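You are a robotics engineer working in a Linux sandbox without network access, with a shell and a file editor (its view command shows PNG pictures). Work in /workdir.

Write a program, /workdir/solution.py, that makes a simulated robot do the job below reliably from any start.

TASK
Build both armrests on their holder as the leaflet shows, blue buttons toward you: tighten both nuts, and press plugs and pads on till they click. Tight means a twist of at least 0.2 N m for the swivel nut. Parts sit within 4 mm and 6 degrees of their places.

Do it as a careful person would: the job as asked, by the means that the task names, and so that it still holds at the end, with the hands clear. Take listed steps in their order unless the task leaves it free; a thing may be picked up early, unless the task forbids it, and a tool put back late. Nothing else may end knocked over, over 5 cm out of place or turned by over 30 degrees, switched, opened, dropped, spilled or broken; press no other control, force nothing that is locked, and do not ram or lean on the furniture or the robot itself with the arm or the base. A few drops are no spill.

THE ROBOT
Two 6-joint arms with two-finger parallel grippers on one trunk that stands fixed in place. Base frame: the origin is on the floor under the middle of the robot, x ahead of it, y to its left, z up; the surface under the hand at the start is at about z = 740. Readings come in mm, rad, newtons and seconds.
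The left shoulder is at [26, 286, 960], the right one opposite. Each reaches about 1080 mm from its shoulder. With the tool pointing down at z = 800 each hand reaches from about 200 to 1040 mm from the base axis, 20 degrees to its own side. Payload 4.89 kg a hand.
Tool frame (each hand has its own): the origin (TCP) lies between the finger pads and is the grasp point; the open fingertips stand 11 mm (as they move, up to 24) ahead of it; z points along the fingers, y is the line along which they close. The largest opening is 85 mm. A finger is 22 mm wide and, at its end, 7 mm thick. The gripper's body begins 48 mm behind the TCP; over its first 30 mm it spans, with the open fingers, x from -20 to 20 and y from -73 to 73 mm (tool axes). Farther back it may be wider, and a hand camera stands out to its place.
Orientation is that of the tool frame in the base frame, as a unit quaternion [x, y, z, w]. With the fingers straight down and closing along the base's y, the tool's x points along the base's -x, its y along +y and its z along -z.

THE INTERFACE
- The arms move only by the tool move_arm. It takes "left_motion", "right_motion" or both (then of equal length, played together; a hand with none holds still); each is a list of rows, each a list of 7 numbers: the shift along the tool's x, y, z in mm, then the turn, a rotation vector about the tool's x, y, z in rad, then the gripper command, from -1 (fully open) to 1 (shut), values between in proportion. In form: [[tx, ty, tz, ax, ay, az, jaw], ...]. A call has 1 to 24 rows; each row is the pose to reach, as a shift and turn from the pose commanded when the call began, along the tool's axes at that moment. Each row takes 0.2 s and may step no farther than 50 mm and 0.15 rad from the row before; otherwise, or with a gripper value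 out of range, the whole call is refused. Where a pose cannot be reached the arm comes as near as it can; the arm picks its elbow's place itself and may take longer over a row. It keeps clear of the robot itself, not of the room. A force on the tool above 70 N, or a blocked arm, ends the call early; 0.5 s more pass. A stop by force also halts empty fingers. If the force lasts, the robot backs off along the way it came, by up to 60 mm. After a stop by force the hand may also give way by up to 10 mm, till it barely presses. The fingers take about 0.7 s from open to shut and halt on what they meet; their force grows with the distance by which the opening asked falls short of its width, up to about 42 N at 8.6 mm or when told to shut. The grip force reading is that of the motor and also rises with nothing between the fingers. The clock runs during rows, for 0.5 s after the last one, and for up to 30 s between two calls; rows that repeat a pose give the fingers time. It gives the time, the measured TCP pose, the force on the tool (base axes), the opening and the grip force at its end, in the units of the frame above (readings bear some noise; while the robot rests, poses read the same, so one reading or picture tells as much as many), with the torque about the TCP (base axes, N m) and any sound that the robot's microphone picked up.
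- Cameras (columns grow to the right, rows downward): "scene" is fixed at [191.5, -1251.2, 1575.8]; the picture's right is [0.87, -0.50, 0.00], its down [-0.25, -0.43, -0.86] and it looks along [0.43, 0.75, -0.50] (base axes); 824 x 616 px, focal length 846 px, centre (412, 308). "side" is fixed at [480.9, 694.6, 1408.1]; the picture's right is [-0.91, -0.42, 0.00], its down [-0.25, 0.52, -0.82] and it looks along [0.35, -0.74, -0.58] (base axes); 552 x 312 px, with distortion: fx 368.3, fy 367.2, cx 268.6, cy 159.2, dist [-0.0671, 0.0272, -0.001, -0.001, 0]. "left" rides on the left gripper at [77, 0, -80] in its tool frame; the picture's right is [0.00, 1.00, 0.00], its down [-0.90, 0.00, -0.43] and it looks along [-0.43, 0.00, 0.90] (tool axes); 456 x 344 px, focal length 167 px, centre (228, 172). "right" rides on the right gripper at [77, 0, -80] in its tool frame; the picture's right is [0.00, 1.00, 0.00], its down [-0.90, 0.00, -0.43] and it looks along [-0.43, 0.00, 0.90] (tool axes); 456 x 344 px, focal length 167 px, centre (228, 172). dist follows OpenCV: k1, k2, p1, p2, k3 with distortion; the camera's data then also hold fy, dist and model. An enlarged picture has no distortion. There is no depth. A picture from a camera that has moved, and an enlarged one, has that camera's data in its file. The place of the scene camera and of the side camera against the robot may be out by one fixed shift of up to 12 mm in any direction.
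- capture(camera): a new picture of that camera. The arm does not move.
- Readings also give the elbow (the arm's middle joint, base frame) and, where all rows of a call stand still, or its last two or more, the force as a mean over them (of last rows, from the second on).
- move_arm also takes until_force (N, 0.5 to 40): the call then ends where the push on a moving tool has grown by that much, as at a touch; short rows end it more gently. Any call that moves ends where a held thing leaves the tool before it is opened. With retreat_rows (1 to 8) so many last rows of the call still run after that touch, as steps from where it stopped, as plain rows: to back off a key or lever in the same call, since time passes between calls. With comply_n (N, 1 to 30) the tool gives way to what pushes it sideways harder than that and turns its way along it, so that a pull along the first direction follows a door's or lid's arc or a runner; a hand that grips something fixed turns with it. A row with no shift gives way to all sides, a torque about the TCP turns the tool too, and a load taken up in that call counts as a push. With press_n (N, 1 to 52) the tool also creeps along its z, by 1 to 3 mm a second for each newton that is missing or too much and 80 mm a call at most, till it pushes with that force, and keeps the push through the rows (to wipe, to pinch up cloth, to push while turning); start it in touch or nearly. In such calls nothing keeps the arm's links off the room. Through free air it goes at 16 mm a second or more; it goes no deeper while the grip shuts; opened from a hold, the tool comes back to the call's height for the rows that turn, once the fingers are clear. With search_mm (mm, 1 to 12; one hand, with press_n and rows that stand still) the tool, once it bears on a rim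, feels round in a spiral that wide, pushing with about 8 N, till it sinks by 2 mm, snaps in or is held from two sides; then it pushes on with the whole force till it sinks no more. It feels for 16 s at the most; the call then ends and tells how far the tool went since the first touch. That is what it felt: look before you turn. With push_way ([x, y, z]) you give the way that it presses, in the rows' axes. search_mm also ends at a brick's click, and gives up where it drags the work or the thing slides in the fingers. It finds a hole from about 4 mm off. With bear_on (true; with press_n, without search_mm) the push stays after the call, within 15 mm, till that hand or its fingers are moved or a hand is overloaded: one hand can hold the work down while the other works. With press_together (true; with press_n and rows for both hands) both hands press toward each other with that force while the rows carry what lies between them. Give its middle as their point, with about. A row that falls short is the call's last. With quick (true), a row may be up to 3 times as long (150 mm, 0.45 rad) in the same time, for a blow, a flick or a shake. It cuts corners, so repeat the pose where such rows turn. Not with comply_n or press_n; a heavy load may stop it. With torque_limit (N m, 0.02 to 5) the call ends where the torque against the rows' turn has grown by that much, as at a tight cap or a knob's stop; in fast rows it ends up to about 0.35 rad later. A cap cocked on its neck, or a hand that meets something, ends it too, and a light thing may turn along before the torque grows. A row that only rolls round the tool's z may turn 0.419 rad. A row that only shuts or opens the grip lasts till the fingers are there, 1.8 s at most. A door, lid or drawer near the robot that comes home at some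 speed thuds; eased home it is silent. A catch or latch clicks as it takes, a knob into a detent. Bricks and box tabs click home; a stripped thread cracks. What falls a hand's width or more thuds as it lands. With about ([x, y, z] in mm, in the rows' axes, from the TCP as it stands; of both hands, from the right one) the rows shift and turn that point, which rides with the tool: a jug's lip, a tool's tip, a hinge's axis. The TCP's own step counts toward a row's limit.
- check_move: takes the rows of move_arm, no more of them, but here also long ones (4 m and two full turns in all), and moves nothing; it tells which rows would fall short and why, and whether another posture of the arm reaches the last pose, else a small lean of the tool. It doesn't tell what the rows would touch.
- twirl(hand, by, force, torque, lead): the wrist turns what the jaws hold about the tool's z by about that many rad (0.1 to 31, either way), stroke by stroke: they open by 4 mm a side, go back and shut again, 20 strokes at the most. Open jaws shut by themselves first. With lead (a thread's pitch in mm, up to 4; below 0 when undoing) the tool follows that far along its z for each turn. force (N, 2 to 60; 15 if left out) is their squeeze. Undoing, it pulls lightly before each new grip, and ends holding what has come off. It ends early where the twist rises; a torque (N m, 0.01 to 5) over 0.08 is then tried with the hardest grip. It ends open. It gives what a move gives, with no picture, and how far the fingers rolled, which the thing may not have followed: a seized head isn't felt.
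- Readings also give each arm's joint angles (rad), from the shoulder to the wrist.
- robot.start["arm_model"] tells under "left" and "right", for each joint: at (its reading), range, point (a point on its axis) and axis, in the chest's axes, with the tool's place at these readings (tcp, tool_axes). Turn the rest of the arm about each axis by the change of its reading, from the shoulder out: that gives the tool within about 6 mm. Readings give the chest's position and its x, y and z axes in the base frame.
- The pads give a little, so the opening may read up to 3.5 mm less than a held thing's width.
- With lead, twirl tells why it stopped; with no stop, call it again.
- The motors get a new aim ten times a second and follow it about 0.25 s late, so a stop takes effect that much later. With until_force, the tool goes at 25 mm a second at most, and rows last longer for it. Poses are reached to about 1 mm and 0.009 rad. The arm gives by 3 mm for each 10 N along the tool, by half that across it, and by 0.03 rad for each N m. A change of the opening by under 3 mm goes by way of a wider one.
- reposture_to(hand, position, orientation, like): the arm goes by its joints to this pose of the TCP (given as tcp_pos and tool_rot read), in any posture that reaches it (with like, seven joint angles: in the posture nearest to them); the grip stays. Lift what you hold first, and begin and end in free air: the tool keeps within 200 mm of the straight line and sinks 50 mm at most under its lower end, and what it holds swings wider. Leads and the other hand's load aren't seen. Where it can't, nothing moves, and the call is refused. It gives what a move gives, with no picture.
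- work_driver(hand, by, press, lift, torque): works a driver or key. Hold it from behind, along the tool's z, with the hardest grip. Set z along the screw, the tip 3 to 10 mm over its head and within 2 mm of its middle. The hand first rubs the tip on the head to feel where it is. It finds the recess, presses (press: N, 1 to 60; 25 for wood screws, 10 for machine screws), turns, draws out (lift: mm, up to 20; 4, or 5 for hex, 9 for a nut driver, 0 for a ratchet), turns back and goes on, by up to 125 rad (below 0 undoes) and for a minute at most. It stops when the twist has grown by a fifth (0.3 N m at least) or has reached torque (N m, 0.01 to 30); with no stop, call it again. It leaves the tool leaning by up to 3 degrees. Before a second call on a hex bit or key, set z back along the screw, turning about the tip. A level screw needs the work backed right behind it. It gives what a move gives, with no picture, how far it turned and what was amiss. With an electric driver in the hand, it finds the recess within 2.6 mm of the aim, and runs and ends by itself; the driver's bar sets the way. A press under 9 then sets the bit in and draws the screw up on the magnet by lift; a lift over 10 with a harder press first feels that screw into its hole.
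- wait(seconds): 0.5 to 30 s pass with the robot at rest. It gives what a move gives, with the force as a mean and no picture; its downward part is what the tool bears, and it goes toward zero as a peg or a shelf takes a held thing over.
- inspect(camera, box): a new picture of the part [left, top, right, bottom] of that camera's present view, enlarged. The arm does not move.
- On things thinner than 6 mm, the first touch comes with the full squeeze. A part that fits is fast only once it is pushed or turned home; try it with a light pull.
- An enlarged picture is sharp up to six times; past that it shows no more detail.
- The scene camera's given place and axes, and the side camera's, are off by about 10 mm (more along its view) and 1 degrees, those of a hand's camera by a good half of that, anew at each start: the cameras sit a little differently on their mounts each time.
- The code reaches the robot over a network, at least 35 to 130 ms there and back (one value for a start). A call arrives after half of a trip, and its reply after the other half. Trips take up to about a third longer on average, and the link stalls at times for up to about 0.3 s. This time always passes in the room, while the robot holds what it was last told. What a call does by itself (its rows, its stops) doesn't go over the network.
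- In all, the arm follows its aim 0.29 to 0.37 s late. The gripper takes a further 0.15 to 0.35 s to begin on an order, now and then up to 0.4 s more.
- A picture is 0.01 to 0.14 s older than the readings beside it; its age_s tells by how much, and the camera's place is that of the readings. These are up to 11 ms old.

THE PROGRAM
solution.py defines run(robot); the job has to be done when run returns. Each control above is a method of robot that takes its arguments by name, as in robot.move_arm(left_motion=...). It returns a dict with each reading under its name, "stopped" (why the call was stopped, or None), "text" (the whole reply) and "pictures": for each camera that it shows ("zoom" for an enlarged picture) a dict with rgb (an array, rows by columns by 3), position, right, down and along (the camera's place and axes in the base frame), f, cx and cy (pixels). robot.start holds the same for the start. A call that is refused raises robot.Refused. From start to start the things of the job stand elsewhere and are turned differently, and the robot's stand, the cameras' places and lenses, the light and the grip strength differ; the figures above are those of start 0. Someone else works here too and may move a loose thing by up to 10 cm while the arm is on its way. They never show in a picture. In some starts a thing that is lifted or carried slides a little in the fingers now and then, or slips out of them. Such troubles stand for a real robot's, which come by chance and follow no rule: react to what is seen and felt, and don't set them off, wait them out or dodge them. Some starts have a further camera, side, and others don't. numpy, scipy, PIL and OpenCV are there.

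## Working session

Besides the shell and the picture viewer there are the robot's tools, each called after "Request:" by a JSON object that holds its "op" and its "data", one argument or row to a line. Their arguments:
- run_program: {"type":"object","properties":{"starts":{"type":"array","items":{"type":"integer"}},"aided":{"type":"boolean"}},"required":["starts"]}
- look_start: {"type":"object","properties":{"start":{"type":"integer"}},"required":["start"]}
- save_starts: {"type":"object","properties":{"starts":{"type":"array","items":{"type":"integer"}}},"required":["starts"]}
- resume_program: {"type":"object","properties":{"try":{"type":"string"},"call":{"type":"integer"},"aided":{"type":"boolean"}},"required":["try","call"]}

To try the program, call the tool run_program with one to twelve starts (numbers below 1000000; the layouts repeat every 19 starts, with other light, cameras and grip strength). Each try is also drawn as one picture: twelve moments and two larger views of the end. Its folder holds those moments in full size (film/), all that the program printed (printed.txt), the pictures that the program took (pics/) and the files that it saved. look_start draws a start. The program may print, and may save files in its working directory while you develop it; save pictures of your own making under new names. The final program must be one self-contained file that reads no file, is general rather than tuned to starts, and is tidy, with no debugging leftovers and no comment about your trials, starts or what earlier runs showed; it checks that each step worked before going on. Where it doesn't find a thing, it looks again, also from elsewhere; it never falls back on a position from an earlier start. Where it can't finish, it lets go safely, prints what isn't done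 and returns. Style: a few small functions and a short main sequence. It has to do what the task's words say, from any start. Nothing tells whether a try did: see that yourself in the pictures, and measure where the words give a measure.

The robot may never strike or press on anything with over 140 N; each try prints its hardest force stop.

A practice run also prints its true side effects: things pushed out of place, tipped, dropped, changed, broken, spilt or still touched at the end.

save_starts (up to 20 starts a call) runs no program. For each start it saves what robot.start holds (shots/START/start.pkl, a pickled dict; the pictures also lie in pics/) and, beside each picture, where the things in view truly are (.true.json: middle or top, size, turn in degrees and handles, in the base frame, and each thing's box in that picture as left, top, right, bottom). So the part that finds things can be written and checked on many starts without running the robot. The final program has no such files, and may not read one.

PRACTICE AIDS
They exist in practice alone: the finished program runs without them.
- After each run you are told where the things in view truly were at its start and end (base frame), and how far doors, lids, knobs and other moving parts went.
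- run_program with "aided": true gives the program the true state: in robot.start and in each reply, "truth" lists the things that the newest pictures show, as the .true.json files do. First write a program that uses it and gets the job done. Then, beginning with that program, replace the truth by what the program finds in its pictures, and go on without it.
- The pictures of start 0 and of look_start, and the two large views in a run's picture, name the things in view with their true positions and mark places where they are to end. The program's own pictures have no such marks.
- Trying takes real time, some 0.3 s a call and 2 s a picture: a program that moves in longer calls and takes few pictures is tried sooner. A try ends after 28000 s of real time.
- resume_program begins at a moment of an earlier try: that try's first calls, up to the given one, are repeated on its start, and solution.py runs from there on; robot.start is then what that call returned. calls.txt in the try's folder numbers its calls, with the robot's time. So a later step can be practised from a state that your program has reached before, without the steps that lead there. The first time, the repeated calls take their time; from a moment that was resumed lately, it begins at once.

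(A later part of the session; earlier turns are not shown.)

Request:
{"op": "run_program", "data": {
  "starts": [300,301,302,303,304,305,306,307,308,309,310,311]
}}

```text
start 300: the program ran to its end; ended at 2019 s after 683 calls; force stops 0; side effects: none; picture: runs/024_start300/film.png
truly, at the start (base frame, mm): armrest column middle [781.0, 420.0, 796.0], turned 15.0 degrees; guide collar middle [759.0, 197.0, 748.0], turned 71.0 degrees; armrest sleeve middle [1025.0, 361.0, 821.0], turned 171.0 degrees; swivel latch middle [970.0, 46.0, 753.0], turned 131.0 degrees; swivel disc middle [743.0, 87.0, 744.0], turned 130.0 degrees; swivel plate middle [898.0, 231.0, 749.0], turned 66.0 degrees; brass spacer middle [651.0, -99.0, 744.0], turned 162.0 degrees; armrest column middle [1022.0, -387.0, 796.0], turned 74.0 degrees; guide collar middle [862.0, -419.0, 748.0], turned 3.0 degrees; armrest sleeve middle [598.0, -413.0, 821.0], turned 29.0 degrees; swivel latch middle [716.0, -143.0, 753.0], turned 127.0 degrees; swivel disc middle [799.0, -433.0, 744.0], turned -26.0 degrees; swivel plate middle [521.0, -146.0, 749.0], turned 48.0 degrees; brass spacer middle [919.0, -59.0, 744.0], turned 35.0 degrees; glide plug middle [936.0, 327.0, 750.0], turned 86.0 degrees; swivel nut middle [641.0, 5.0, 747.0], turned 163.0 degrees
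truly, at the end (base frame, mm): armrest column middle [801.0, 9.0, 808.0], turned 88.0 degrees; guide collar middle [802.0, 35.0, 770.0], turned 87.0 degrees; armrest sleeve middle [802.0, 35.0, 859.0], turned -89.0 degrees; swivel latch middle [765.0, 35.0, 903.0], turned -179.0 degrees; swivel disc middle [802.0, 36.0, 906.0], turned 169.0 degrees; swivel plate middle [801.0, 36.0, 919.0], turned 90.0 degrees; brass spacer middle [798.0, -154.0, 924.0], turned 156.0 degrees; armrest column middle [799.0, -128.0, 808.0], turned -92.0 degrees; guide collar middle [798.0, -155.0, 770.0], turned 88.0 degrees; armrest sleeve middle [799.0, -155.0, 859.0], turned -90.0 degrees; swivel latch middle [762.0, -154.0, 903.0], turned 89.0 degrees; swivel disc middle [799.0, -154.0, 906.0], turned -19.0 degrees; swivel plate middle [798.0, -154.0, 919.0], turned 89.0 degrees; brass spacer middle [802.0, 36.0, 924.0], turned 28.0 degrees; glide plug middle [802.0, 35.0, 866.0], turned 89.0 degrees; swivel nut middle [802.0, 35.0, 935.0], turned 135.0 degrees
Looking again: the sleeve is not in the fingers.
Looking again: the latch is not in the fingers.
Looking again: the plate is not in the fingers.
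Looking again: the nut is not in the fingers.
Looking again: the pad is not in the fingers.

start 301: the program ran to its end; ended at 1596 s after 567 calls; force stops 0; side effects: none; picture: runs/024_start301/film.png
truly, at the start (base frame, mm): armrest column middle [1024.0, 216.0, 796.0], turned -98.0 degrees; guide collar middle [905.0, 476.0, 748.0], turned -90.0 degrees; armrest sleeve middle [680.0, 366.0, 821.0], turned 166.0 degrees; swivel latch middle [592.0, 31.0, 753.0], turned 64.0 degrees; swivel disc middle [780.0, 336.0, 744.0], turned 77.0 degrees; swivel plate middle [839.0, 220.0, 749.0], turned -110.0 degrees; brass spacer middle [725.0, -137.0, 744.0], turned 145.0 degrees; armrest column middle [1058.0, -504.0, 796.0], turned -132.0 degrees; guide collar middle [657.0, -61.0, 748.0], turned 35.0 degrees; armrest sleeve middle [922.0, -467.0, 821.0], turned -4.0 degrees; swivel latch middle [665.0, -329.0, 753.0], turned 134.0 degrees; swivel disc middle [656.0, -428.0, 744.0], turned 71.0 degrees; swivel plate middle [877.0, -65.0, 749.0], turned -2.0 degrees; brass spacer middle [1021.0, -360.0, 744.0], turned -79.0 degrees; glide plug middle [976.0, 310.0, 750.0], turned -134.0 degrees; swivel nut middle [612.0, 268.0, 747.0], turned 93.0 degrees
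truly, at the end (base frame, mm): armrest column middle [801.0, 8.0, 808.0], turned 88.0 degrees; guide collar middle [802.0, 34.0, 770.0], turned -93.0 degrees; armrest sleeve middle [803.0, 34.0, 859.0], turned -90.0 degrees; swivel latch middle [765.0, 35.0, 903.0], turned 90.0 degrees; swivel disc middle [802.0, 35.0, 906.0], turned 54.0 degrees; swivel plate middle [802.0, 34.0, 919.0], turned -91.0 degrees; brass spacer middle [803.0, 35.0, 924.0], turned -160.0 degrees; armrest column middle [799.0, -129.0, 808.0], turned -92.0 degrees; guide collar middle [799.0, -156.0, 770.0], turned 88.0 degrees; armrest sleeve middle [798.0, -155.0, 859.0], turned -90.0 degrees; swivel latch middle [761.0, -156.0, 903.0], turned 180.0 degrees; swivel disc middle [799.0, -155.0, 906.0], turned 80.0 degrees; swivel plate middle [798.0, -156.0, 919.0], turned 89.0 degrees; brass spacer middle [798.0, -156.0, 924.0], turned -123.0 degrees; glide plug middle [802.0, 34.0, 866.0], turned -92.0 degrees; swivel nut middle [803.0, 34.0, 935.0], turned 47.0 degrees

start 302: the program ran to its end; ended at 1651 s after 557 calls; force stops 0; side effects: none; picture: runs/024_start302/film.png
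truly, at the start (base frame, mm): armrest column middle [697.0, 280.0, 796.0], turned -156.0 degrees; guide collar middle [909.0, -86.0, 748.0], turned 134.0 degrees; armrest sleeve middle [1027.0, 257.0, 821.0], turned -22.0 degrees; swivel latch middle [681.0, -172.0, 753.0], turned 147.0 degrees; swivel disc middle [676.0, 406.0, 744.0], turned -37.0 degrees; swivel plate middle [868.0, 245.0, 749.0], turned -126.0 degrees; brass spacer middle [569.0, -62.0, 744.0], turned -26.0 degrees; armrest column middle [1017.0, -369.0, 796.0], turned 100.0 degrees; guide collar middle [891.0, -178.0, 748.0], turned -120.0 degrees; armrest sleeve middle [810.0, -542.0, 821.0], turned 92.0 degrees; swivel latch middle [840.0, -51.0, 753.0], turned -176.0 degrees; swivel disc middle [544.0, -157.0, 744.0], turned 129.0 degrees; swivel plate middle [897.0, -392.0, 749.0], turned 15.0 degrees; brass spacer middle [681.0, -86.0, 744.0], turned 29.0 degrees; glide plug middle [566.0, 137.0, 750.0], turned 158.0 degrees; swivel nut middle [649.0, 112.0, 747.0], turned -159.0 degrees
truly, at the end (base frame, mm): armrest column middle [751.0, 8.0, 808.0], turned 88.0 degrees; guide collar middle [752.0, 35.0, 770.0], turned 87.0 degrees; armrest sleeve middle [752.0, 34.0, 859.0], turned -90.0 degrees; swivel latch middle [712.0, -155.0, 903.0], turned -179.0 degrees; swivel disc middle [753.0, 34.0, 906.0], turned -73.0 degrees; swivel plate middle [752.0, 35.0, 919.0], turned -91.0 degrees; brass spacer middle [748.0, -155.0, 924.0], turned 8.0 degrees; armrest column middle [749.0, -129.0, 808.0], turned -92.0 degrees; guide collar middle [748.0, -155.0, 770.0], turned -93.0 degrees; armrest sleeve middle [749.0, -155.0, 859.0], turned -90.0 degrees; swivel latch middle [715.0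, 35.0, 903.0], turned 180.0 degrees; swivel disc middle [749.0, -156.0, 906.0], turned 120.0 degrees; swivel plate middle [748.0, -155.0, 919.0], turned 90.0 degrees; brass spacer middle [752.0, 34.0, 924.0], turned 51.0 degrees; glide plug middle [752.0, 34.0, 866.0], turned 88.0 degrees; swivel nut middle [752.0, 34.0, 935.0], turned 139.0 degrees

start 303: the program ran to its end; ended at 2594 s after 853 calls; force stops 0; side effects: none; picture: runs/024_start303/film.png
truly, at the start (base frame, mm): armrest column middle [994.0, 156.0, 796.0], turned 96.0 degrees; guide collar middle [469.0, -34.0, 748.0], turned -71.0 degrees; armrest sleeve middle [876.0, 314.0, 821.0], turned -29.0 degrees; swivel latch middle [864.0, -247.0, 753.0], turned 153.0 degrees; swivel disc middle [698.0, 234.0, 744.0], turned 120.0 degrees; swivel plate middle [794.0, 129.0, 749.0], turned -113.0 degrees; brass spacer middle [569.0, 239.0, 744.0], turned -43.0 degrees; armrest column middle [1095.0, -453.0, 796.0], turned 168.0 degrees; guide collar middle [657.0, -562.0, 748.0], turned 49.0 degrees; armrest sleeve middle [949.0, -546.0, 821.0], turned -84.0 degrees; swivel latch middle [521.0, -425.0, 753.0], turned 47.0 degrees; swivel disc middle [598.0, -306.0, 744.0], turned -153.0 degrees; swivel plate middle [839.0, -427.0, 749.0], turned -93.0 degrees; brass spacer middle [662.0, -231.0, 744.0], turned -157.0 degrees; glide plug middle [631.0, 202.0, 750.0], turned 5.0 degrees; swivel nut middle [893.0, -40.0, 747.0], turned 131.0 degrees
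truly, at the end (base frame, mm): armrest column middle [750.0, -91.0, 808.0], turned 90.0 degrees; guide collar middle [750.0, -65.0, 770.0], turned -90.0 degrees; armrest sleeve middle [750.0, -64.0, 859.0], turned -91.0 degrees; swivel latch middle [713.0, -64.0, 903.0], turned -1.0 degrees; swivel disc middle [750.0, -64.0, 906.0], turned 99.0 degrees; swivel plate middle [750.0, -64.0, 919.0], turned -91.0 degrees; brass spacer middle [750.0, -64.0, 924.0], turned -50.0 degrees; armrest column middle [749.0, -229.0, 808.0], turned -92.0 degrees; guide collar middle [748.0, -256.0, 770.0], turned 87.0 degrees; armrest sleeve middle [748.0, -256.0, 859.0], turned -94.0 degrees; swivel disc middle [748.0, -256.0, 906.0], turned -164.0 degrees; swivel plate middle [749.0, -256.0, 919.0], turned -95.0 degrees; brass spacer middle [748.0, -256.0, 924.0], turned -163.0 degrees; glide plug middle [750.0, -65.0, 865.0], turned -91.0 degrees; swivel nut middle [858.0, -61.0, 747.0], turned -18.0 degrees; armrest pad middle [822.0, 26.0, 756.0], turned -89.0 degrees
Looking again: the nut is not in the fingers.
Looking again: the hands can't get at the nut.
Looking again: the hands can't get at the nut.
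Looking again: the hands can't get at the nut.
Looking again: the hands can't get at the nut.
Looking again: the hands can't get at the nut.
Looking again: the hands can't get at the nut.
Looking again: the hands can't get at the nut.
Looking again: the hands can't get at the nut.
Looking again: the hands can't get at the nut.
Stopped: a nut is not to be found. Not done: left nut, right pad, left pad

start 304: the program ran to its end; ended at 2095 s after 841 calls; force stops 0; side effects: none; picture: runs/024_start304/film.png
truly, at the start (base frame, mm): armrest column middle [1041.0, 284.0, 796.0], turned 158.0 degrees; guide collar middle [864.0, 236.0, 748.0], turned 62.0 degrees; armrest sleeve middle [854.0, 348.0, 821.0], turned 2.0 degrees; swivel latch middle [719.0, 41.0, 753.0], turned 51.0 degrees; swivel disc middle [661.0, -25.0, 744.0], turned 126.0 degrees; swivel plate middle [948.0, 107.0, 749.0], turned -91.0 degrees; brass spacer middle [710.0, 232.0, 744.0], turned -167.0 degrees; armrest column middle [1006.0, -613.0, 796.0], turned 54.0 degrees; guide collar middle [745.0, -409.0, 748.0], turned 68.0 degrees; armrest sleeve middle [856.0, -696.0, 821.0], turned 54.0 degrees; swivel latch middle [929.0, -498.0, 753.0], turned 110.0 degrees; swivel disc middle [839.0, -464.0, 744.0], turned -144.0 degrees; swivel plate middle [895.0, -370.0, 749.0], turned 103.0 degrees; brass spacer middle [682.0, -309.0, 744.0], turned 3.0 degrees; glide plug middle [630.0, 202.0, 750.0], turned -161.0 degrees; swivel nut middle [772.0, 282.0, 747.0], turned -164.0 degrees
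truly, at the end (base frame, mm): armrest column middle [801.0, -92.0, 808.0], turned 90.0 degrees; guide collar middle [801.0, -66.0, 770.0], turned -89.0 degrees; armrest sleeve middle [802.0, -65.0, 859.0], turned -90.0 degrees; swivel latch middle [719.0, 41.0, 753.0], turned 51.0 degrees; swivel disc middle [661.0, -25.0, 744.0], turned 126.0 degrees; swivel plate middle [948.0, 107.0, 749.0], turned -91.0 degrees; brass spacer middle [710.0, 232.0, 744.0], turned -167.0 degrees; armrest column middle [800.0, -229.0, 808.0], turned -90.0 degrees; guide collar middle [800.0, -255.0, 770.0], turned 90.0 degrees; armrest sleeve middle [801.0, -255.0, 859.0], turned -91.0 degrees; swivel latch middle [768.0, -254.0, 908.0], turned 89.0 degrees; swivel disc middle [839.0, -464.0, 744.0], turned -144.0 degrees; swivel plate middle [895.0, -370.0, 749.0], turned 103.0 degrees; brass spacer middle [682.0, -309.0, 744.0], turned 3.0 degrees; glide plug middle [801.0, -65.0, 865.0], turned 90.0 degrees; swivel nut middle [772.0, 282.0, 747.0], turned -164.0 degrees
Looking again: the latch is not in its place.
Looking again: the latch is not in its place.
Looking again: the latch is not in its place.
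Stopped: a latch is not to be found. Not done: right latch, left latch, right disc, left disc, right plate, left plate, right spacer, left spacer, right nut, left nut, right pad, left pad

start 305: the program ran to its end; ended at 1584 s after 515 calls; force stops 0; side effects: none; picture: runs/024_start305/film.png
truly, at the start (base frame, mm): armrest column middle [1027.0, 386.0, 796.0], turned -153.0 degrees; guide collar middle [562.0, 174.0, 748.0], turned 72.0 degrees; armrest sleeve middle [852.0, 440.0, 821.0], turned -114.0 degrees; swivel latch middle [712.0, -3.0, 753.0], turned -62.0 degrees; swivel disc middle [657.0, 398.0, 744.0], turned -33.0 degrees; swivel plate middle [793.0, 285.0, 749.0], turned -97.0 degrees; brass spacer middle [596.0, 319.0, 744.0], turned -69.0 degrees; armrest column middle [939.0, -45.0, 796.0], turned -73.0 degrees; guide collar middle [616.0, -328.0, 748.0], turned 17.0 degrees; armrest sleeve middle [957.0, -419.0, 821.0], turned 53.0 degrees; swivel latch middle [830.0, -497.0, 753.0], turned 135.0 degrees; swivel disc middle [838.0, -394.0, 744.0], turned 65.0 degrees; swivel plate middle [942.0, -290.0, 749.0], turned -68.0 degrees; brass spacer middle [675.0, -222.0, 744.0], turned 114.0 degrees; glide plug middle [632.0, -17.0, 750.0], turned 109.0 degrees; swivel nut middle [920.0, 342.0, 747.0], turned 22.0 degrees
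truly, at the end (base frame, mm): armrest column middle [801.0, 58.0, 808.0], turned 88.0 degrees; guide collar middle [802.0, 84.0, 770.0], turned 89.0 degrees; armrest sleeve middle [803.0, 84.0, 859.0], turned -90.0 degrees; swivel latch middle [766.0, 85.0, 903.0], turned -91.0 degrees; swivel disc middle [803.0, 84.0, 906.0], turned -55.0 degrees; swivel plate middle [802.0, 84.0, 919.0], turned -90.0 degrees; brass spacer middle [802.0, 84.0, 924.0], turned -89.0 degrees; armrest column middle [799.0, -79.0, 808.0], turned -92.0 degrees; guide collar middle [799.0, -105.0, 770.0], turned 88.0 degrees; armrest sleeve middle [799.0, -105.0, 859.0], turned -90.0 degrees; swivel latch middle [762.0, -105.0, 903.0], turned -178.0 degrees; swivel disc middle [799.0, -105.0, 906.0], turned 75.0 degrees; swivel plate middle [798.0, -105.0, 919.0], turned -90.0 degrees; brass spacer middle [798.0, -105.0, 924.0], turned 127.0 degrees; glide plug middle [802.0, 84.0, 866.0], turned 89.0 degrees; swivel nut middle [803.0, 84.0, 935.0], turned -24.0 degrees

start 306: the program ran to its end; ended at 2040 s after 694 calls; force stops 0; side effects: none; picture: runs/024_start306/film.png
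truly, at the start (base frame, mm): armrest column middle [545.0, 158.0, 796.0], turned -8.0 degrees; guide collar middle [663.0, 1.0, 748.0], turned 114.0 degrees; armrest sleeve middle [975.0, 290.0, 821.0], turned -12.0 degrees; swivel latch middle [746.0, 275.0, 753.0], turned 81.0 degrees; swivel disc middle [896.0, 188.0, 744.0], turned -142.0 degrees; swivel plate middle [1027.0, 101.0, 749.0], turned -98.0 degrees; brass spacer middle [864.0, 276.0, 744.0], turned -71.0 degrees; armrest column middle [1008.0, -478.0, 796.0], turned -104.0 degrees; guide collar middle [644.0, -231.0, 748.0], turned -96.0 degrees; armrest sleeve middle [648.0, -628.0, 821.0], turned 21.0 degrees; swivel latch middle [567.0, -402.0, 753.0], turned -27.0 degrees; swivel disc middle [604.0, -491.0, 744.0], turned -51.0 degrees; swivel plate middle [846.0, -444.0, 749.0], turned -85.0 degrees; brass spacer middle [647.0, -387.0, 744.0], turned -138.0 degrees; glide plug middle [789.0, 109.0, 750.0], turned 47.0 degrees; swivel nut middle [517.0, 248.0, 747.0], turned -133.0 degrees
truly, at the end (base frame, mm): armrest column middle [751.0, -92.0, 808.0], turned 88.0 degrees; guide collar middle [752.0, -66.0, 770.0], turned 88.0 degrees; armrest sleeve middle [752.0, -66.0, 859.0], turned -89.0 degrees; swivel latch middle [715.0, -66.0, 903.0], turned 90.0 degrees; swivel disc middle [752.0, -66.0, 906.0], turned -162.0 degrees; swivel plate middle [753.0, -66.0, 919.0], turned -90.0 degrees; brass spacer middle [752.0, -66.0, 924.0], turned -82.0 degrees; armrest column middle [749.0, -229.0, 808.0], turned -92.0 degrees; guide collar middle [748.0, -255.0, 770.0], turned -92.0 degrees; armrest sleeve middle [748.0, -255.0, 859.0], turned -90.0 degrees; swivel latch middle [711.0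, -255.0, 903.0], turned 0.0 degrees; swivel disc middle [748.0, -255.0, 906.0], turned -27.0 degrees; swivel plate middle [748.0, -255.0, 919.0], turned -90.0 degrees; brass spacer middle [748.0, -255.0, 924.0], turned -176.0 degrees; glide plug middle [752.0, -66.0, 866.0], turned 89.0 degrees; swivel nut middle [752.0, -66.0, 935.0], turned -176.0 degrees
Looking again: the column is not in the fingers.
Looking again: the latch is not in the fingers.

start 307: the program ran to its end; ended at 1708 s after 591 calls; force stops 0; side effects: none; picture: runs/024_start307/film.png
truly, at the start (base frame, mm): armrest column middle [1063.0, 382.0, 796.0], turned -153.0 degrees; guide collar middle [712.0, 34.0, 748.0], turned -43.0 degrees; armrest sleeve middle [901.0, 380.0, 821.0], turned 138.0 degrees; swivel latch middle [791.0, 129.0, 753.0], turned -69.0 degrees; swivel disc middle [584.0, 311.0, 744.0], turned -99.0 degrees; swivel plate middle [953.0, 259.0, 749.0], turned -90.0 degrees; brass spacer middle [576.0, 181.0, 744.0], turned 71.0 degrees; armrest column middle [777.0, -197.0, 796.0], turned -17.0 degrees; guide collar middle [608.0, -398.0, 748.0], turned -141.0 degrees; armrest sleeve middle [1069.0, -417.0, 821.0], turned 81.0 degrees; swivel latch middle [761.0, -351.0, 753.0], turned -63.0 degrees; swivel disc middle [826.0, -417.0, 744.0], turned 114.0 degrees; swivel plate middle [922.0, -289.0, 749.0], turned -93.0 degrees; brass spacer middle [576.0, -223.0, 744.0], turned -91.0 degrees; glide plug middle [805.0, 415.0, 750.0], turned -3.0 degrees; swivel nut middle [914.0, 512.0, 747.0], turned 97.0 degrees
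truly, at the end (base frame, mm): armrest column middle [851.0, 58.0, 808.0], turned 88.0 degrees; guide collar middle [852.0, 85.0, 770.0], turned -93.0 degrees; armrest sleeve middle [853.0, 84.0, 859.0], turned -90.0 degrees; swivel latch middle [816.0, 85.0, 903.0], turned 0.0 degrees; swivel disc middle [852.0, 85.0, 906.0], turned -121.0 degrees; swivel plate middle [853.0, 85.0, 919.0], turned -91.0 degrees; brass spacer middle [852.0, 85.0, 924.0], turned 67.0 degrees; armrest column middle [849.0, -78.0, 808.0], turned -92.0 degrees; guide collar middle [848.0, -105.0, 770.0], turned -93.0 degrees; armrest sleeve middle [848.0, -105.0, 859.0], turned -90.0 degrees; swivel disc middle [848.0, -105.0, 906.0], turned 122.0 degrees; swivel plate middle [848.0, -105.0, 919.0], turned -91.0 degrees; glide plug middle [852.0, 85.0, 866.0], turned -91.0 degrees; swivel nut middle [853.0, 85.0, 935.0], turned 52.0 degrees; armrest pad middle [848.0, -105.0, 935.0], turned -91.0 degrees; glide plug middle [848.0, -105.0, 866.0], turned 88.0 degrees
Looking again: the latch is not in the fingers.

start 308: the program ran to its end; ended at 1595 s after 576 calls; force stops 0; side effects: none; picture: runs/024_start308/film.png
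truly, at the start (base frame, mm): armrest column middle [949.0, 285.0, 796.0], turned -97.0 degrees; guide collar middle [490.0, 144.0, 748.0], turned -59.0 degrees; armrest sleeve middle [823.0, 474.0, 821.0], turned -56.0 degrees; swivel latch middle [673.0, -47.0, 753.0], turned 73.0 degrees; swivel disc middle [589.0, 202.0, 744.0], turned 79.0 degrees; swivel plate middle [704.0, 354.0, 749.0], turned -160.0 degrees; brass spacer middle [909.0, 405.0, 744.0], turned -89.0 degrees; armrest column middle [775.0, -556.0, 796.0], turned 147.0 degrees; guide collar middle [597.0, -49.0, 748.0], turned 71.0 degrees; armrest sleeve middle [690.0, -415.0, 821.0], turned 52.0 degrees; swivel latch middle [479.0, -254.0, 753.0], turned 116.0 degrees; swivel disc middle [1027.0, -314.0, 744.0], turned 130.0 degrees; swivel plate middle [756.0, -286.0, 749.0], turned -88.0 degrees; brass spacer middle [616.0, 60.0, 744.0], turned 37.0 degrees; glide plug middle [886.0, 79.0, 750.0], turned -97.0 degrees; swivel nut middle [586.0, 139.0, 747.0], turned -32.0 degrees
truly, at the end (base frame, mm): armrest column middle [751.0, 59.0, 808.0], turned 88.0 degrees; guide collar middle [752.0, 85.0, 770.0], turned -93.0 degrees; armrest sleeve middle [752.0, 85.0, 859.0], turned -90.0 degrees; swivel latch middle [714.0, 86.0, 903.0], turned 90.0 degrees; swivel disc middle [751.0, 85.0, 906.0], turned 59.0 degrees; swivel plate middle [751.0, 85.0, 919.0], turned -91.0 degrees; brass spacer middle [751.0, 86.0, 924.0], turned -127.0 degrees; armrest column middle [749.0, -79.0, 808.0], turned -92.0 degrees; guide collar middle [749.0, -105.0, 770.0], turned 88.0 degrees; armrest sleeve middle [748.0, -106.0, 859.0], turned -90.0 degrees; swivel disc middle [748.0, -106.0, 906.0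], turned 138.0 degrees; swivel plate middle [748.0, -106.0, 919.0], turned -91.0 degrees; brass spacer middle [748.0, -106.0, 924.0], turned -24.0 degrees; glide plug middle [752.0, 85.0, 866.0], turned -92.0 degrees; swivel nut middle [752.0, 85.0, 935.0], turned -72.0 degrees; armrest pad middle [748.0, -106.0, 935.0], turned -91.0 degrees

start 309: the program ran to its end; ended at 1855 s after 662 calls; force stops 0; side effects: none; picture: runs/024_start309/film.png
truly, at the start (base frame, mm): armrest column middle [901.0, 106.0, 796.0], turned -5.0 degrees; guide collar middle [601.0, 253.0, 748.0], turned 145.0 degrees; armrest sleeve middle [855.0, 371.0, 821.0], turned 28.0 degrees; swivel latch middle [949.0, 33.0, 753.0], turned -83.0 degrees; swivel disc middle [776.0, 178.0, 744.0], turned 16.0 degrees; swivel plate middle [939.0, 198.0, 749.0], turned -94.0 degrees; brass spacer middle [891.0, 9.0, 744.0], turned 6.0 degrees; armrest column middle [691.0, -592.0, 796.0], turned 73.0 degrees; guide collar middle [582.0, -242.0, 748.0], turned 149.0 degrees; armrest sleeve middle [900.0, -532.0, 821.0], turned -98.0 degrees; swivel latch middle [937.0, -8.0, 753.0], turned -152.0 degrees; swivel disc middle [688.0, -308.0, 744.0], turned -139.0 degrees; swivel plate middle [833.0, -372.0, 749.0], turned -43.0 degrees; brass spacer middle [1018.0, -309.0, 744.0], turned -171.0 degrees; glide plug middle [762.0, 310.0, 750.0], turned -117.0 degrees; swivel nut middle [718.0, -6.0, 747.0], turned -33.0 degrees
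truly, at the end (base frame, mm): armrest column middle [801.0, 8.0, 808.0], turned 88.0 degrees; guide collar middle [802.0, 34.0, 770.0], turned 87.0 degrees; armrest sleeve middle [801.0, 34.0, 859.0], turned -89.0 degrees; swivel latch middle [764.0, 34.0, 903.0], turned -89.0 degrees; swivel disc middle [801.0, 34.0, 906.0], turned -5.0 degrees; swivel plate middle [801.0, 35.0, 919.0], turned -90.0 degrees; brass spacer middle [801.0, 34.0, 924.0], turned 5.0 degrees; armrest column middle [799.0, -129.0, 808.0], turned -92.0 degrees; guide collar middle [798.0, -155.0, 770.0], turned 88.0 degrees; armrest sleeve middle [799.0, -155.0, 859.0], turned -90.0 degrees; swivel latch middle [762.0, -155.0, 903.0], turned 180.0 degrees; swivel disc middle [799.0, -155.0, 906.0], turned -131.0 degrees; swivel plate middle [799.0, -155.0, 919.0], turned -91.0 degrees; brass spacer middle [799.0, -155.0, 924.0], turned 175.0 degrees; glide plug middle [802.0, 34.0, 866.0], turned -91.0 degrees; swivel nut middle [801.0, 34.0, 935.0], turned -65.0 degrees
Looking again: the latch is not in its place.

start 310: the program crashed; ended at 203 s after 78 calls; force stops 0; side effects: arm pad0 is still touched; picture: runs/024_start310/film.png
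truly, at the start (base frame, mm): armrest column middle [997.0, 347.0, 796.0], turned 172.0 degrees; guide collar middle [596.0, 217.0, 748.0], turned -134.0 degrees; armrest sleeve middle [877.0, 481.0, 821.0], turned 70.0 degrees; swivel latch middle [747.0, -148.0, 753.0], turned 171.0 degrees; swivel disc middle [574.0, 336.0, 744.0], turned -2.0 degrees; swivel plate middle [811.0, 304.0, 749.0], turned -106.0 degrees; brass spacer middle [891.0, -77.0, 744.0], turned -102.0 degrees; armrest column middle [767.0, -509.0, 796.0], turned 172.0 degrees; guide collar middle [1019.0, -416.0, 748.0], turned -158.0 degrees; armrest sleeve middle [614.0, -316.0, 821.0], turned -101.0 degrees; swivel latch middle [795.0, -452.0, 753.0], turned -156.0 degrees; swivel disc middle [1013.0, -224.0, 744.0], turned -123.0 degrees; swivel plate middle [827.0, -316.0, 749.0], turned -71.0 degrees; brass spacer middle [553.0, -6.0, 744.0], turned -172.0 degrees; glide plug middle [534.0, 72.0, 750.0], turned -28.0 degrees; swivel nut middle [732.0, 477.0, 747.0], turned -57.0 degrees
truly, at the end (base frame, mm): armrest column middle [997.0, 347.0, 796.0], turned 172.0 degrees; guide collar middle [596.0, 217.0, 748.0], turned -134.0 degrees; armrest sleeve middle [877.0, 481.0, 821.0], turned 70.0 degrees; swivel latch middle [554.0, -146.0, 753.0], turned -120.0 degrees; swivel disc middle [574.0, 336.0, 744.0], turned -2.0 degrees; swivel plate middle [811.0, 304.0, 749.0], turned -106.0 degrees; brass spacer middle [891.0, -77.0, 744.0], turned -102.0 degrees; armrest column middle [767.0, -509.0, 796.0], turned 172.0 degrees; guide collar middle [1019.0, -416.0, 748.0], turned -158.0 degrees; armrest sleeve middle [614.0, -316.0, 821.0], turned -101.0 degrees; swivel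 latch middle [795.0, -452.0, 753.0], turned -156.0 degrees; swivel disc middle [1013.0, -224.0, 744.0], turned -123.0 degrees; swivel plate middle [827.0, -316.0, 749.0], turned -71.0 degrees; brass spacer middle [553.0, -6.0, 744.0], turned -172.0 degrees; glide plug middle [534.0, 72.0, 750.0], turned -28.0 degrees; swivel nut middle [732.0, 477.0, 747.0], turned -57.0 degrees
Traceback (most recent call last):
  File "solution.py", line 1431, in run
    persist(bench, *steps[0])
    ~~~~~~~^^^^^^^^^^^^^^^^^^
  File "solution.py", line 1418, in persist
    return build(bench, name, side)
  File "solution.py", line 1391, in build
    put_on(bench, next_move(bench, name, side), side)
                  ~~~~~~~~~^^^^^^^^^^^^^^^^^^^
  File "solution.py", line 1316, in next_move
    make_room(bench, name)
    ~~~~~~~~~^^^^^^^^^^^^^
  File "solution.py", line 1293, in make_room
    restage(bench, aside)
    ~~~~~~~^^^^^^^^^^^^^^
  File "solution.py", line 1186, in restage
    set_down(bench, move, move.goal)
    ~~~~~~~~^^^^^^^^^^^^^^^^^^^^^^^^
  File "solution.py", line 1153, in set_down
    measure_grasp(arm, move)
    ~~~~~~~~~~~~~^^^^^^^^^^^
  File "solution.py", line 1145, in measure_grasp
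    guesses += [rated(start, (4, 1, 4, 1, 6, 2), doubt) for start in SWINGS + slides]
                ~~~~~^^^^^^^^^^^^^^^^^^^^^^^^^^^^^^^^^^
  File "solution.py", line 1140, in rated
    x, score = refine(lambda x: [(view, SHAPES[name], arm.T @ pose(*x) @ start @ held)], sigma, (10, 6, 4, 2.5, 1.5, 1.5))
               ~~~~~~^^^^^^^^^^^^^^^^^^^^^^^^^^^^^^^^^^^^^^^^^^^^^^^^^^^^^^^^^^^^^^^^^^^^^^^^^^^^^^^^^^^^^^^^^^^^^^^^^^^^^
  File "solution.py", line 281, in refine
    found = [view.match(shape, T, reach) for view, shape, T in scene(x)]
             ~~~~~~~~~~^^^^^^^^^^^^^^^^^
  File "solution.py", line 269, in match
    edge = (cv2.remap(self.field, probes, None, cv2.INTER_LINEAR) * doubled(normal)).sum(-1)
            ~~~~~~~~~^^^^^^^^^^^^^^^^^^^^^^^^^^^^^^^^^^^^^^^^^^^^
cv2.error: OpenCV(4.12.0) /io/opencv/modules/imgproc/src/imgwarp.cpp:1703: error: (-215:Assertion failed) !_map1.empty() in function 'remap'

start 311: the program ran to its end; ended at 1533 s after 546 calls; force stops 0; side effects: none; picture: runs/024_start311/film.png
truly, at the start (base frame, mm): armrest column middle [970.0, 482.0, 796.0], turned -121.0 degrees; guide collar middle [642.0, -57.0, 748.0], turned 93.0 degrees; armrest sleeve middle [657.0, 443.0, 821.0], turned -50.0 degrees; swivel latch middle [848.0, 490.0, 753.0], turned -29.0 degrees; swivel disc middle [722.0, 281.0, 744.0], turned -31.0 degrees; swivel plate middle [852.0, 333.0, 749.0], turned -30.0 degrees; brass spacer middle [1022.0, 297.0, 744.0], turned 162.0 degrees; armrest column middle [932.0, -301.0, 796.0], turned 176.0 degrees; guide collar middle [754.0, -467.0, 748.0], turned 11.0 degrees; armrest sleeve middle [900.0, -427.0, 821.0], turned 95.0 degrees; swivel latch middle [600.0, 22.0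, 753.0], turned -169.0 degrees; swivel disc middle [554.0, -297.0, 744.0], turned -116.0 degrees; swivel plate middle [728.0, -242.0, 749.0], turned -7.0 degrees; brass spacer middle [808.0, -216.0, 744.0], turned 69.0 degrees; glide plug middle [528.0, 246.0, 750.0], turned -126.0 degrees; swivel nut middle [879.0, 123.0, 747.0], turned 23.0 degrees
truly, at the end (base frame, mm): armrest column middle [751.0, 108.0, 808.0], turned 88.0 degrees; guide collar middle [752.0, 135.0, 770.0], turned 87.0 degrees; armrest sleeve middle [753.0, 135.0, 859.0], turned -89.0 degrees; swivel disc middle [753.0, 134.0, 906.0], turned -53.0 degrees; swivel plate middle [753.0, 135.0, 919.0], turned -90.0 degrees; brass spacer middle [753.0, 134.0, 924.0], turned -118.0 degrees; armrest column middle [749.0, -28.0, 808.0], turned -92.0 degrees; guide collar middle [749.0, -54.0, 770.0], turned 88.0 degrees; armrest sleeve middle [749.0, -54.0, 859.0], turned -90.0 degrees; swivel latch middle [712.0, -54.0, 903.0], turned 179.0 degrees; swivel disc middle [748.0, -55.0, 906.0], turned -108.0 degrees; swivel plate middle [749.0, -55.0, 919.0], turned -91.0 degrees; brass spacer middle [749.0, -54.0, 924.0], turned 36.0 degrees; glide plug middle [752.0, 135.0, 866.0], turned -91.0 degrees; armrest pad middle [753.0, 135.0, 935.0], turned -90.0 degrees; glide plug middle [748.0, -55.0, 866.0], turned -91.0 degrees
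Looking again: the spacer is not in the fingers.
```

```bash
cd /workdir; for s in 303 304 310; do ls runs/024_start$s runs/024_start$s/film | tr '\n' ' '; ls runs/024_start$s/pics | wc -l; done; ls runs/024_start304/pics | tail -5; head -5 runs/024_start304/calls.txt | cut -c1-300; cat dev/ends.py; cat dev/ex2.py | head -40; cat dev/v.py
```

```text
runs/024_start303: calls.txt film film.png pics printed.txt solution.py  runs/024_start303/film: 00_0s.png 01_64s.png 02_106s.png 03_246s.png 04_396s.png 05_553s.png 06_858s.png 07_1181s.png 08_1461s.png 09_1816s.png 10_2144s.png 11_2594s.png 484
runs/024_start304: calls.txt film film.png pics printed.txt solution.py  runs/024_start304/film: 00_0s.png 01_63s.png 02_102s.png 03_219s.png 04_305s.png 05_483s.png 06_674s.png 07_1017s.png 08_1191s.png 09_1483s.png 10_1735s.png 11_2095s.png 598
runs/024_start310: calls.txt film film.png pics printed.txt solution.py  runs/024_start310/film: 00_0s.png 01_13s.png 02_33s.png 03_41s.png 04_61s.png 05_75s.png 06_88s.png 07_100s.png 08_147s.png 09_155s.png 10_190s.png 11_203s.png 68
898_zoom.png
900_zoom.json
900_zoom.png
902_zoom.json
902_zoom.png
1 3.6 s move_arm
2 7.2 s move_arm
3 7.2 s inspect
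4 10.6 s move_arm
5 10.7 s inspect
import sys,glob,cv2,numpy as np
ims=[]
for d in sorted(glob.glob(f'/workdir/runs/{sys.argv[1]}_*')):
    f=sorted(glob.glob(d+'/film/*')); im=cv2.imread(d+'/film.png')[400:600,960:1280]
    big=[x for x in f if 'end' not in x]
    im=cv2.imread(big[-1]); im=cv2.resize(im,(456,342),interpolation=cv2.INTER_AREA)
    cv2.putText(im,d.split('start')[1],(5,20),0,0.7,(255,0,255),2); ims.append(im)
while len(ims)%3: ims.append(0*ims[0])
cv2.imwrite('/workdir/pics/a.png',np.vstack([np.hstack(ims[k:k+3]) for k in range(0,len(ims),3)]))
__name__='x'; exec(open('/workdir/dev/ex1.py').read())
order=list(KINDS)
def rep(run,i,name,point,step=None):
    global look
    look=lambda *a,**k: views_of(run,range(i,i+3))
    b=bench_of(run,name)
    for n in order[:order.index(step)] if step else []:
        for s in (1,-1): b.built[n,s]=Thing(n,b.seat(n,s))
    t=time.process_time(); examine(b,name,np.array(point,float)); print(run,i,name,[(six(t.T),t.middle.round()) for t in b.loose],f'{time.process_time()-t:.0f}s',flush=True); return b
if len(sys.argv)==1:
    b=rep('021_start127',102,'latch',(764,84,903),'latch')
    if b.loose:
        m=restaging(b.loose[0],b.things(),Counter(),1); print(m and (m.cost,m.width,six(m.thing.T@m.pick),six(m.goal)))
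    rep('021_start127',188,'latch',(885,66,791),'latch')
    rep('021_start130',226,'sleeve',(408,-378,764),'sleeve')
    rep('021_start130',193,'sleeve',(576,163,821),'sleeve')
    rep('021_start130',132,'sleeve',(667,-107,888),'sleeve')
    rep('021_start130',114,'sleeve',(800,-156,859),'sleeve')
    rep('020_start9',60,'column',(475,-527,763));rep('020_start18',31,'pad',(534,169,755));rep('020_start18',39,'pad',(478,129,756))
exec(open('/workdir/dev/load.py').read())
# usage: v.py RUN idx... [-raw] [-cN]
args=[a for a in sys.argv[1:] if not a.startswith('-')]; ims=[];lab=[]
for a in args:
    if not a.replace(':','').isdigit(): O=pickle.load(open(glob.glob(f'/workdir/runs/{a}')[0]+'/views.pkl','rb')); continue
    for i in (range(*map(int,a.split(':'))) if ':' in a else [int(a)]):
        p=O[i]; v=View(p,p['mount']); im=v.rgb.copy()
        if '-raw' not in sys.argv:
            for n,T in p['fits']: draw(v,n,T,im=im)
        ims.append(im); lab.append(f"{i} {p['tag']} {p['t']:.0f}")
cols=next((int(a[2:]) for a in sys.argv if a.startswith('-c')),3)
sheet(ims,'/workdir/pics/a.png',cols,1,lab)
```

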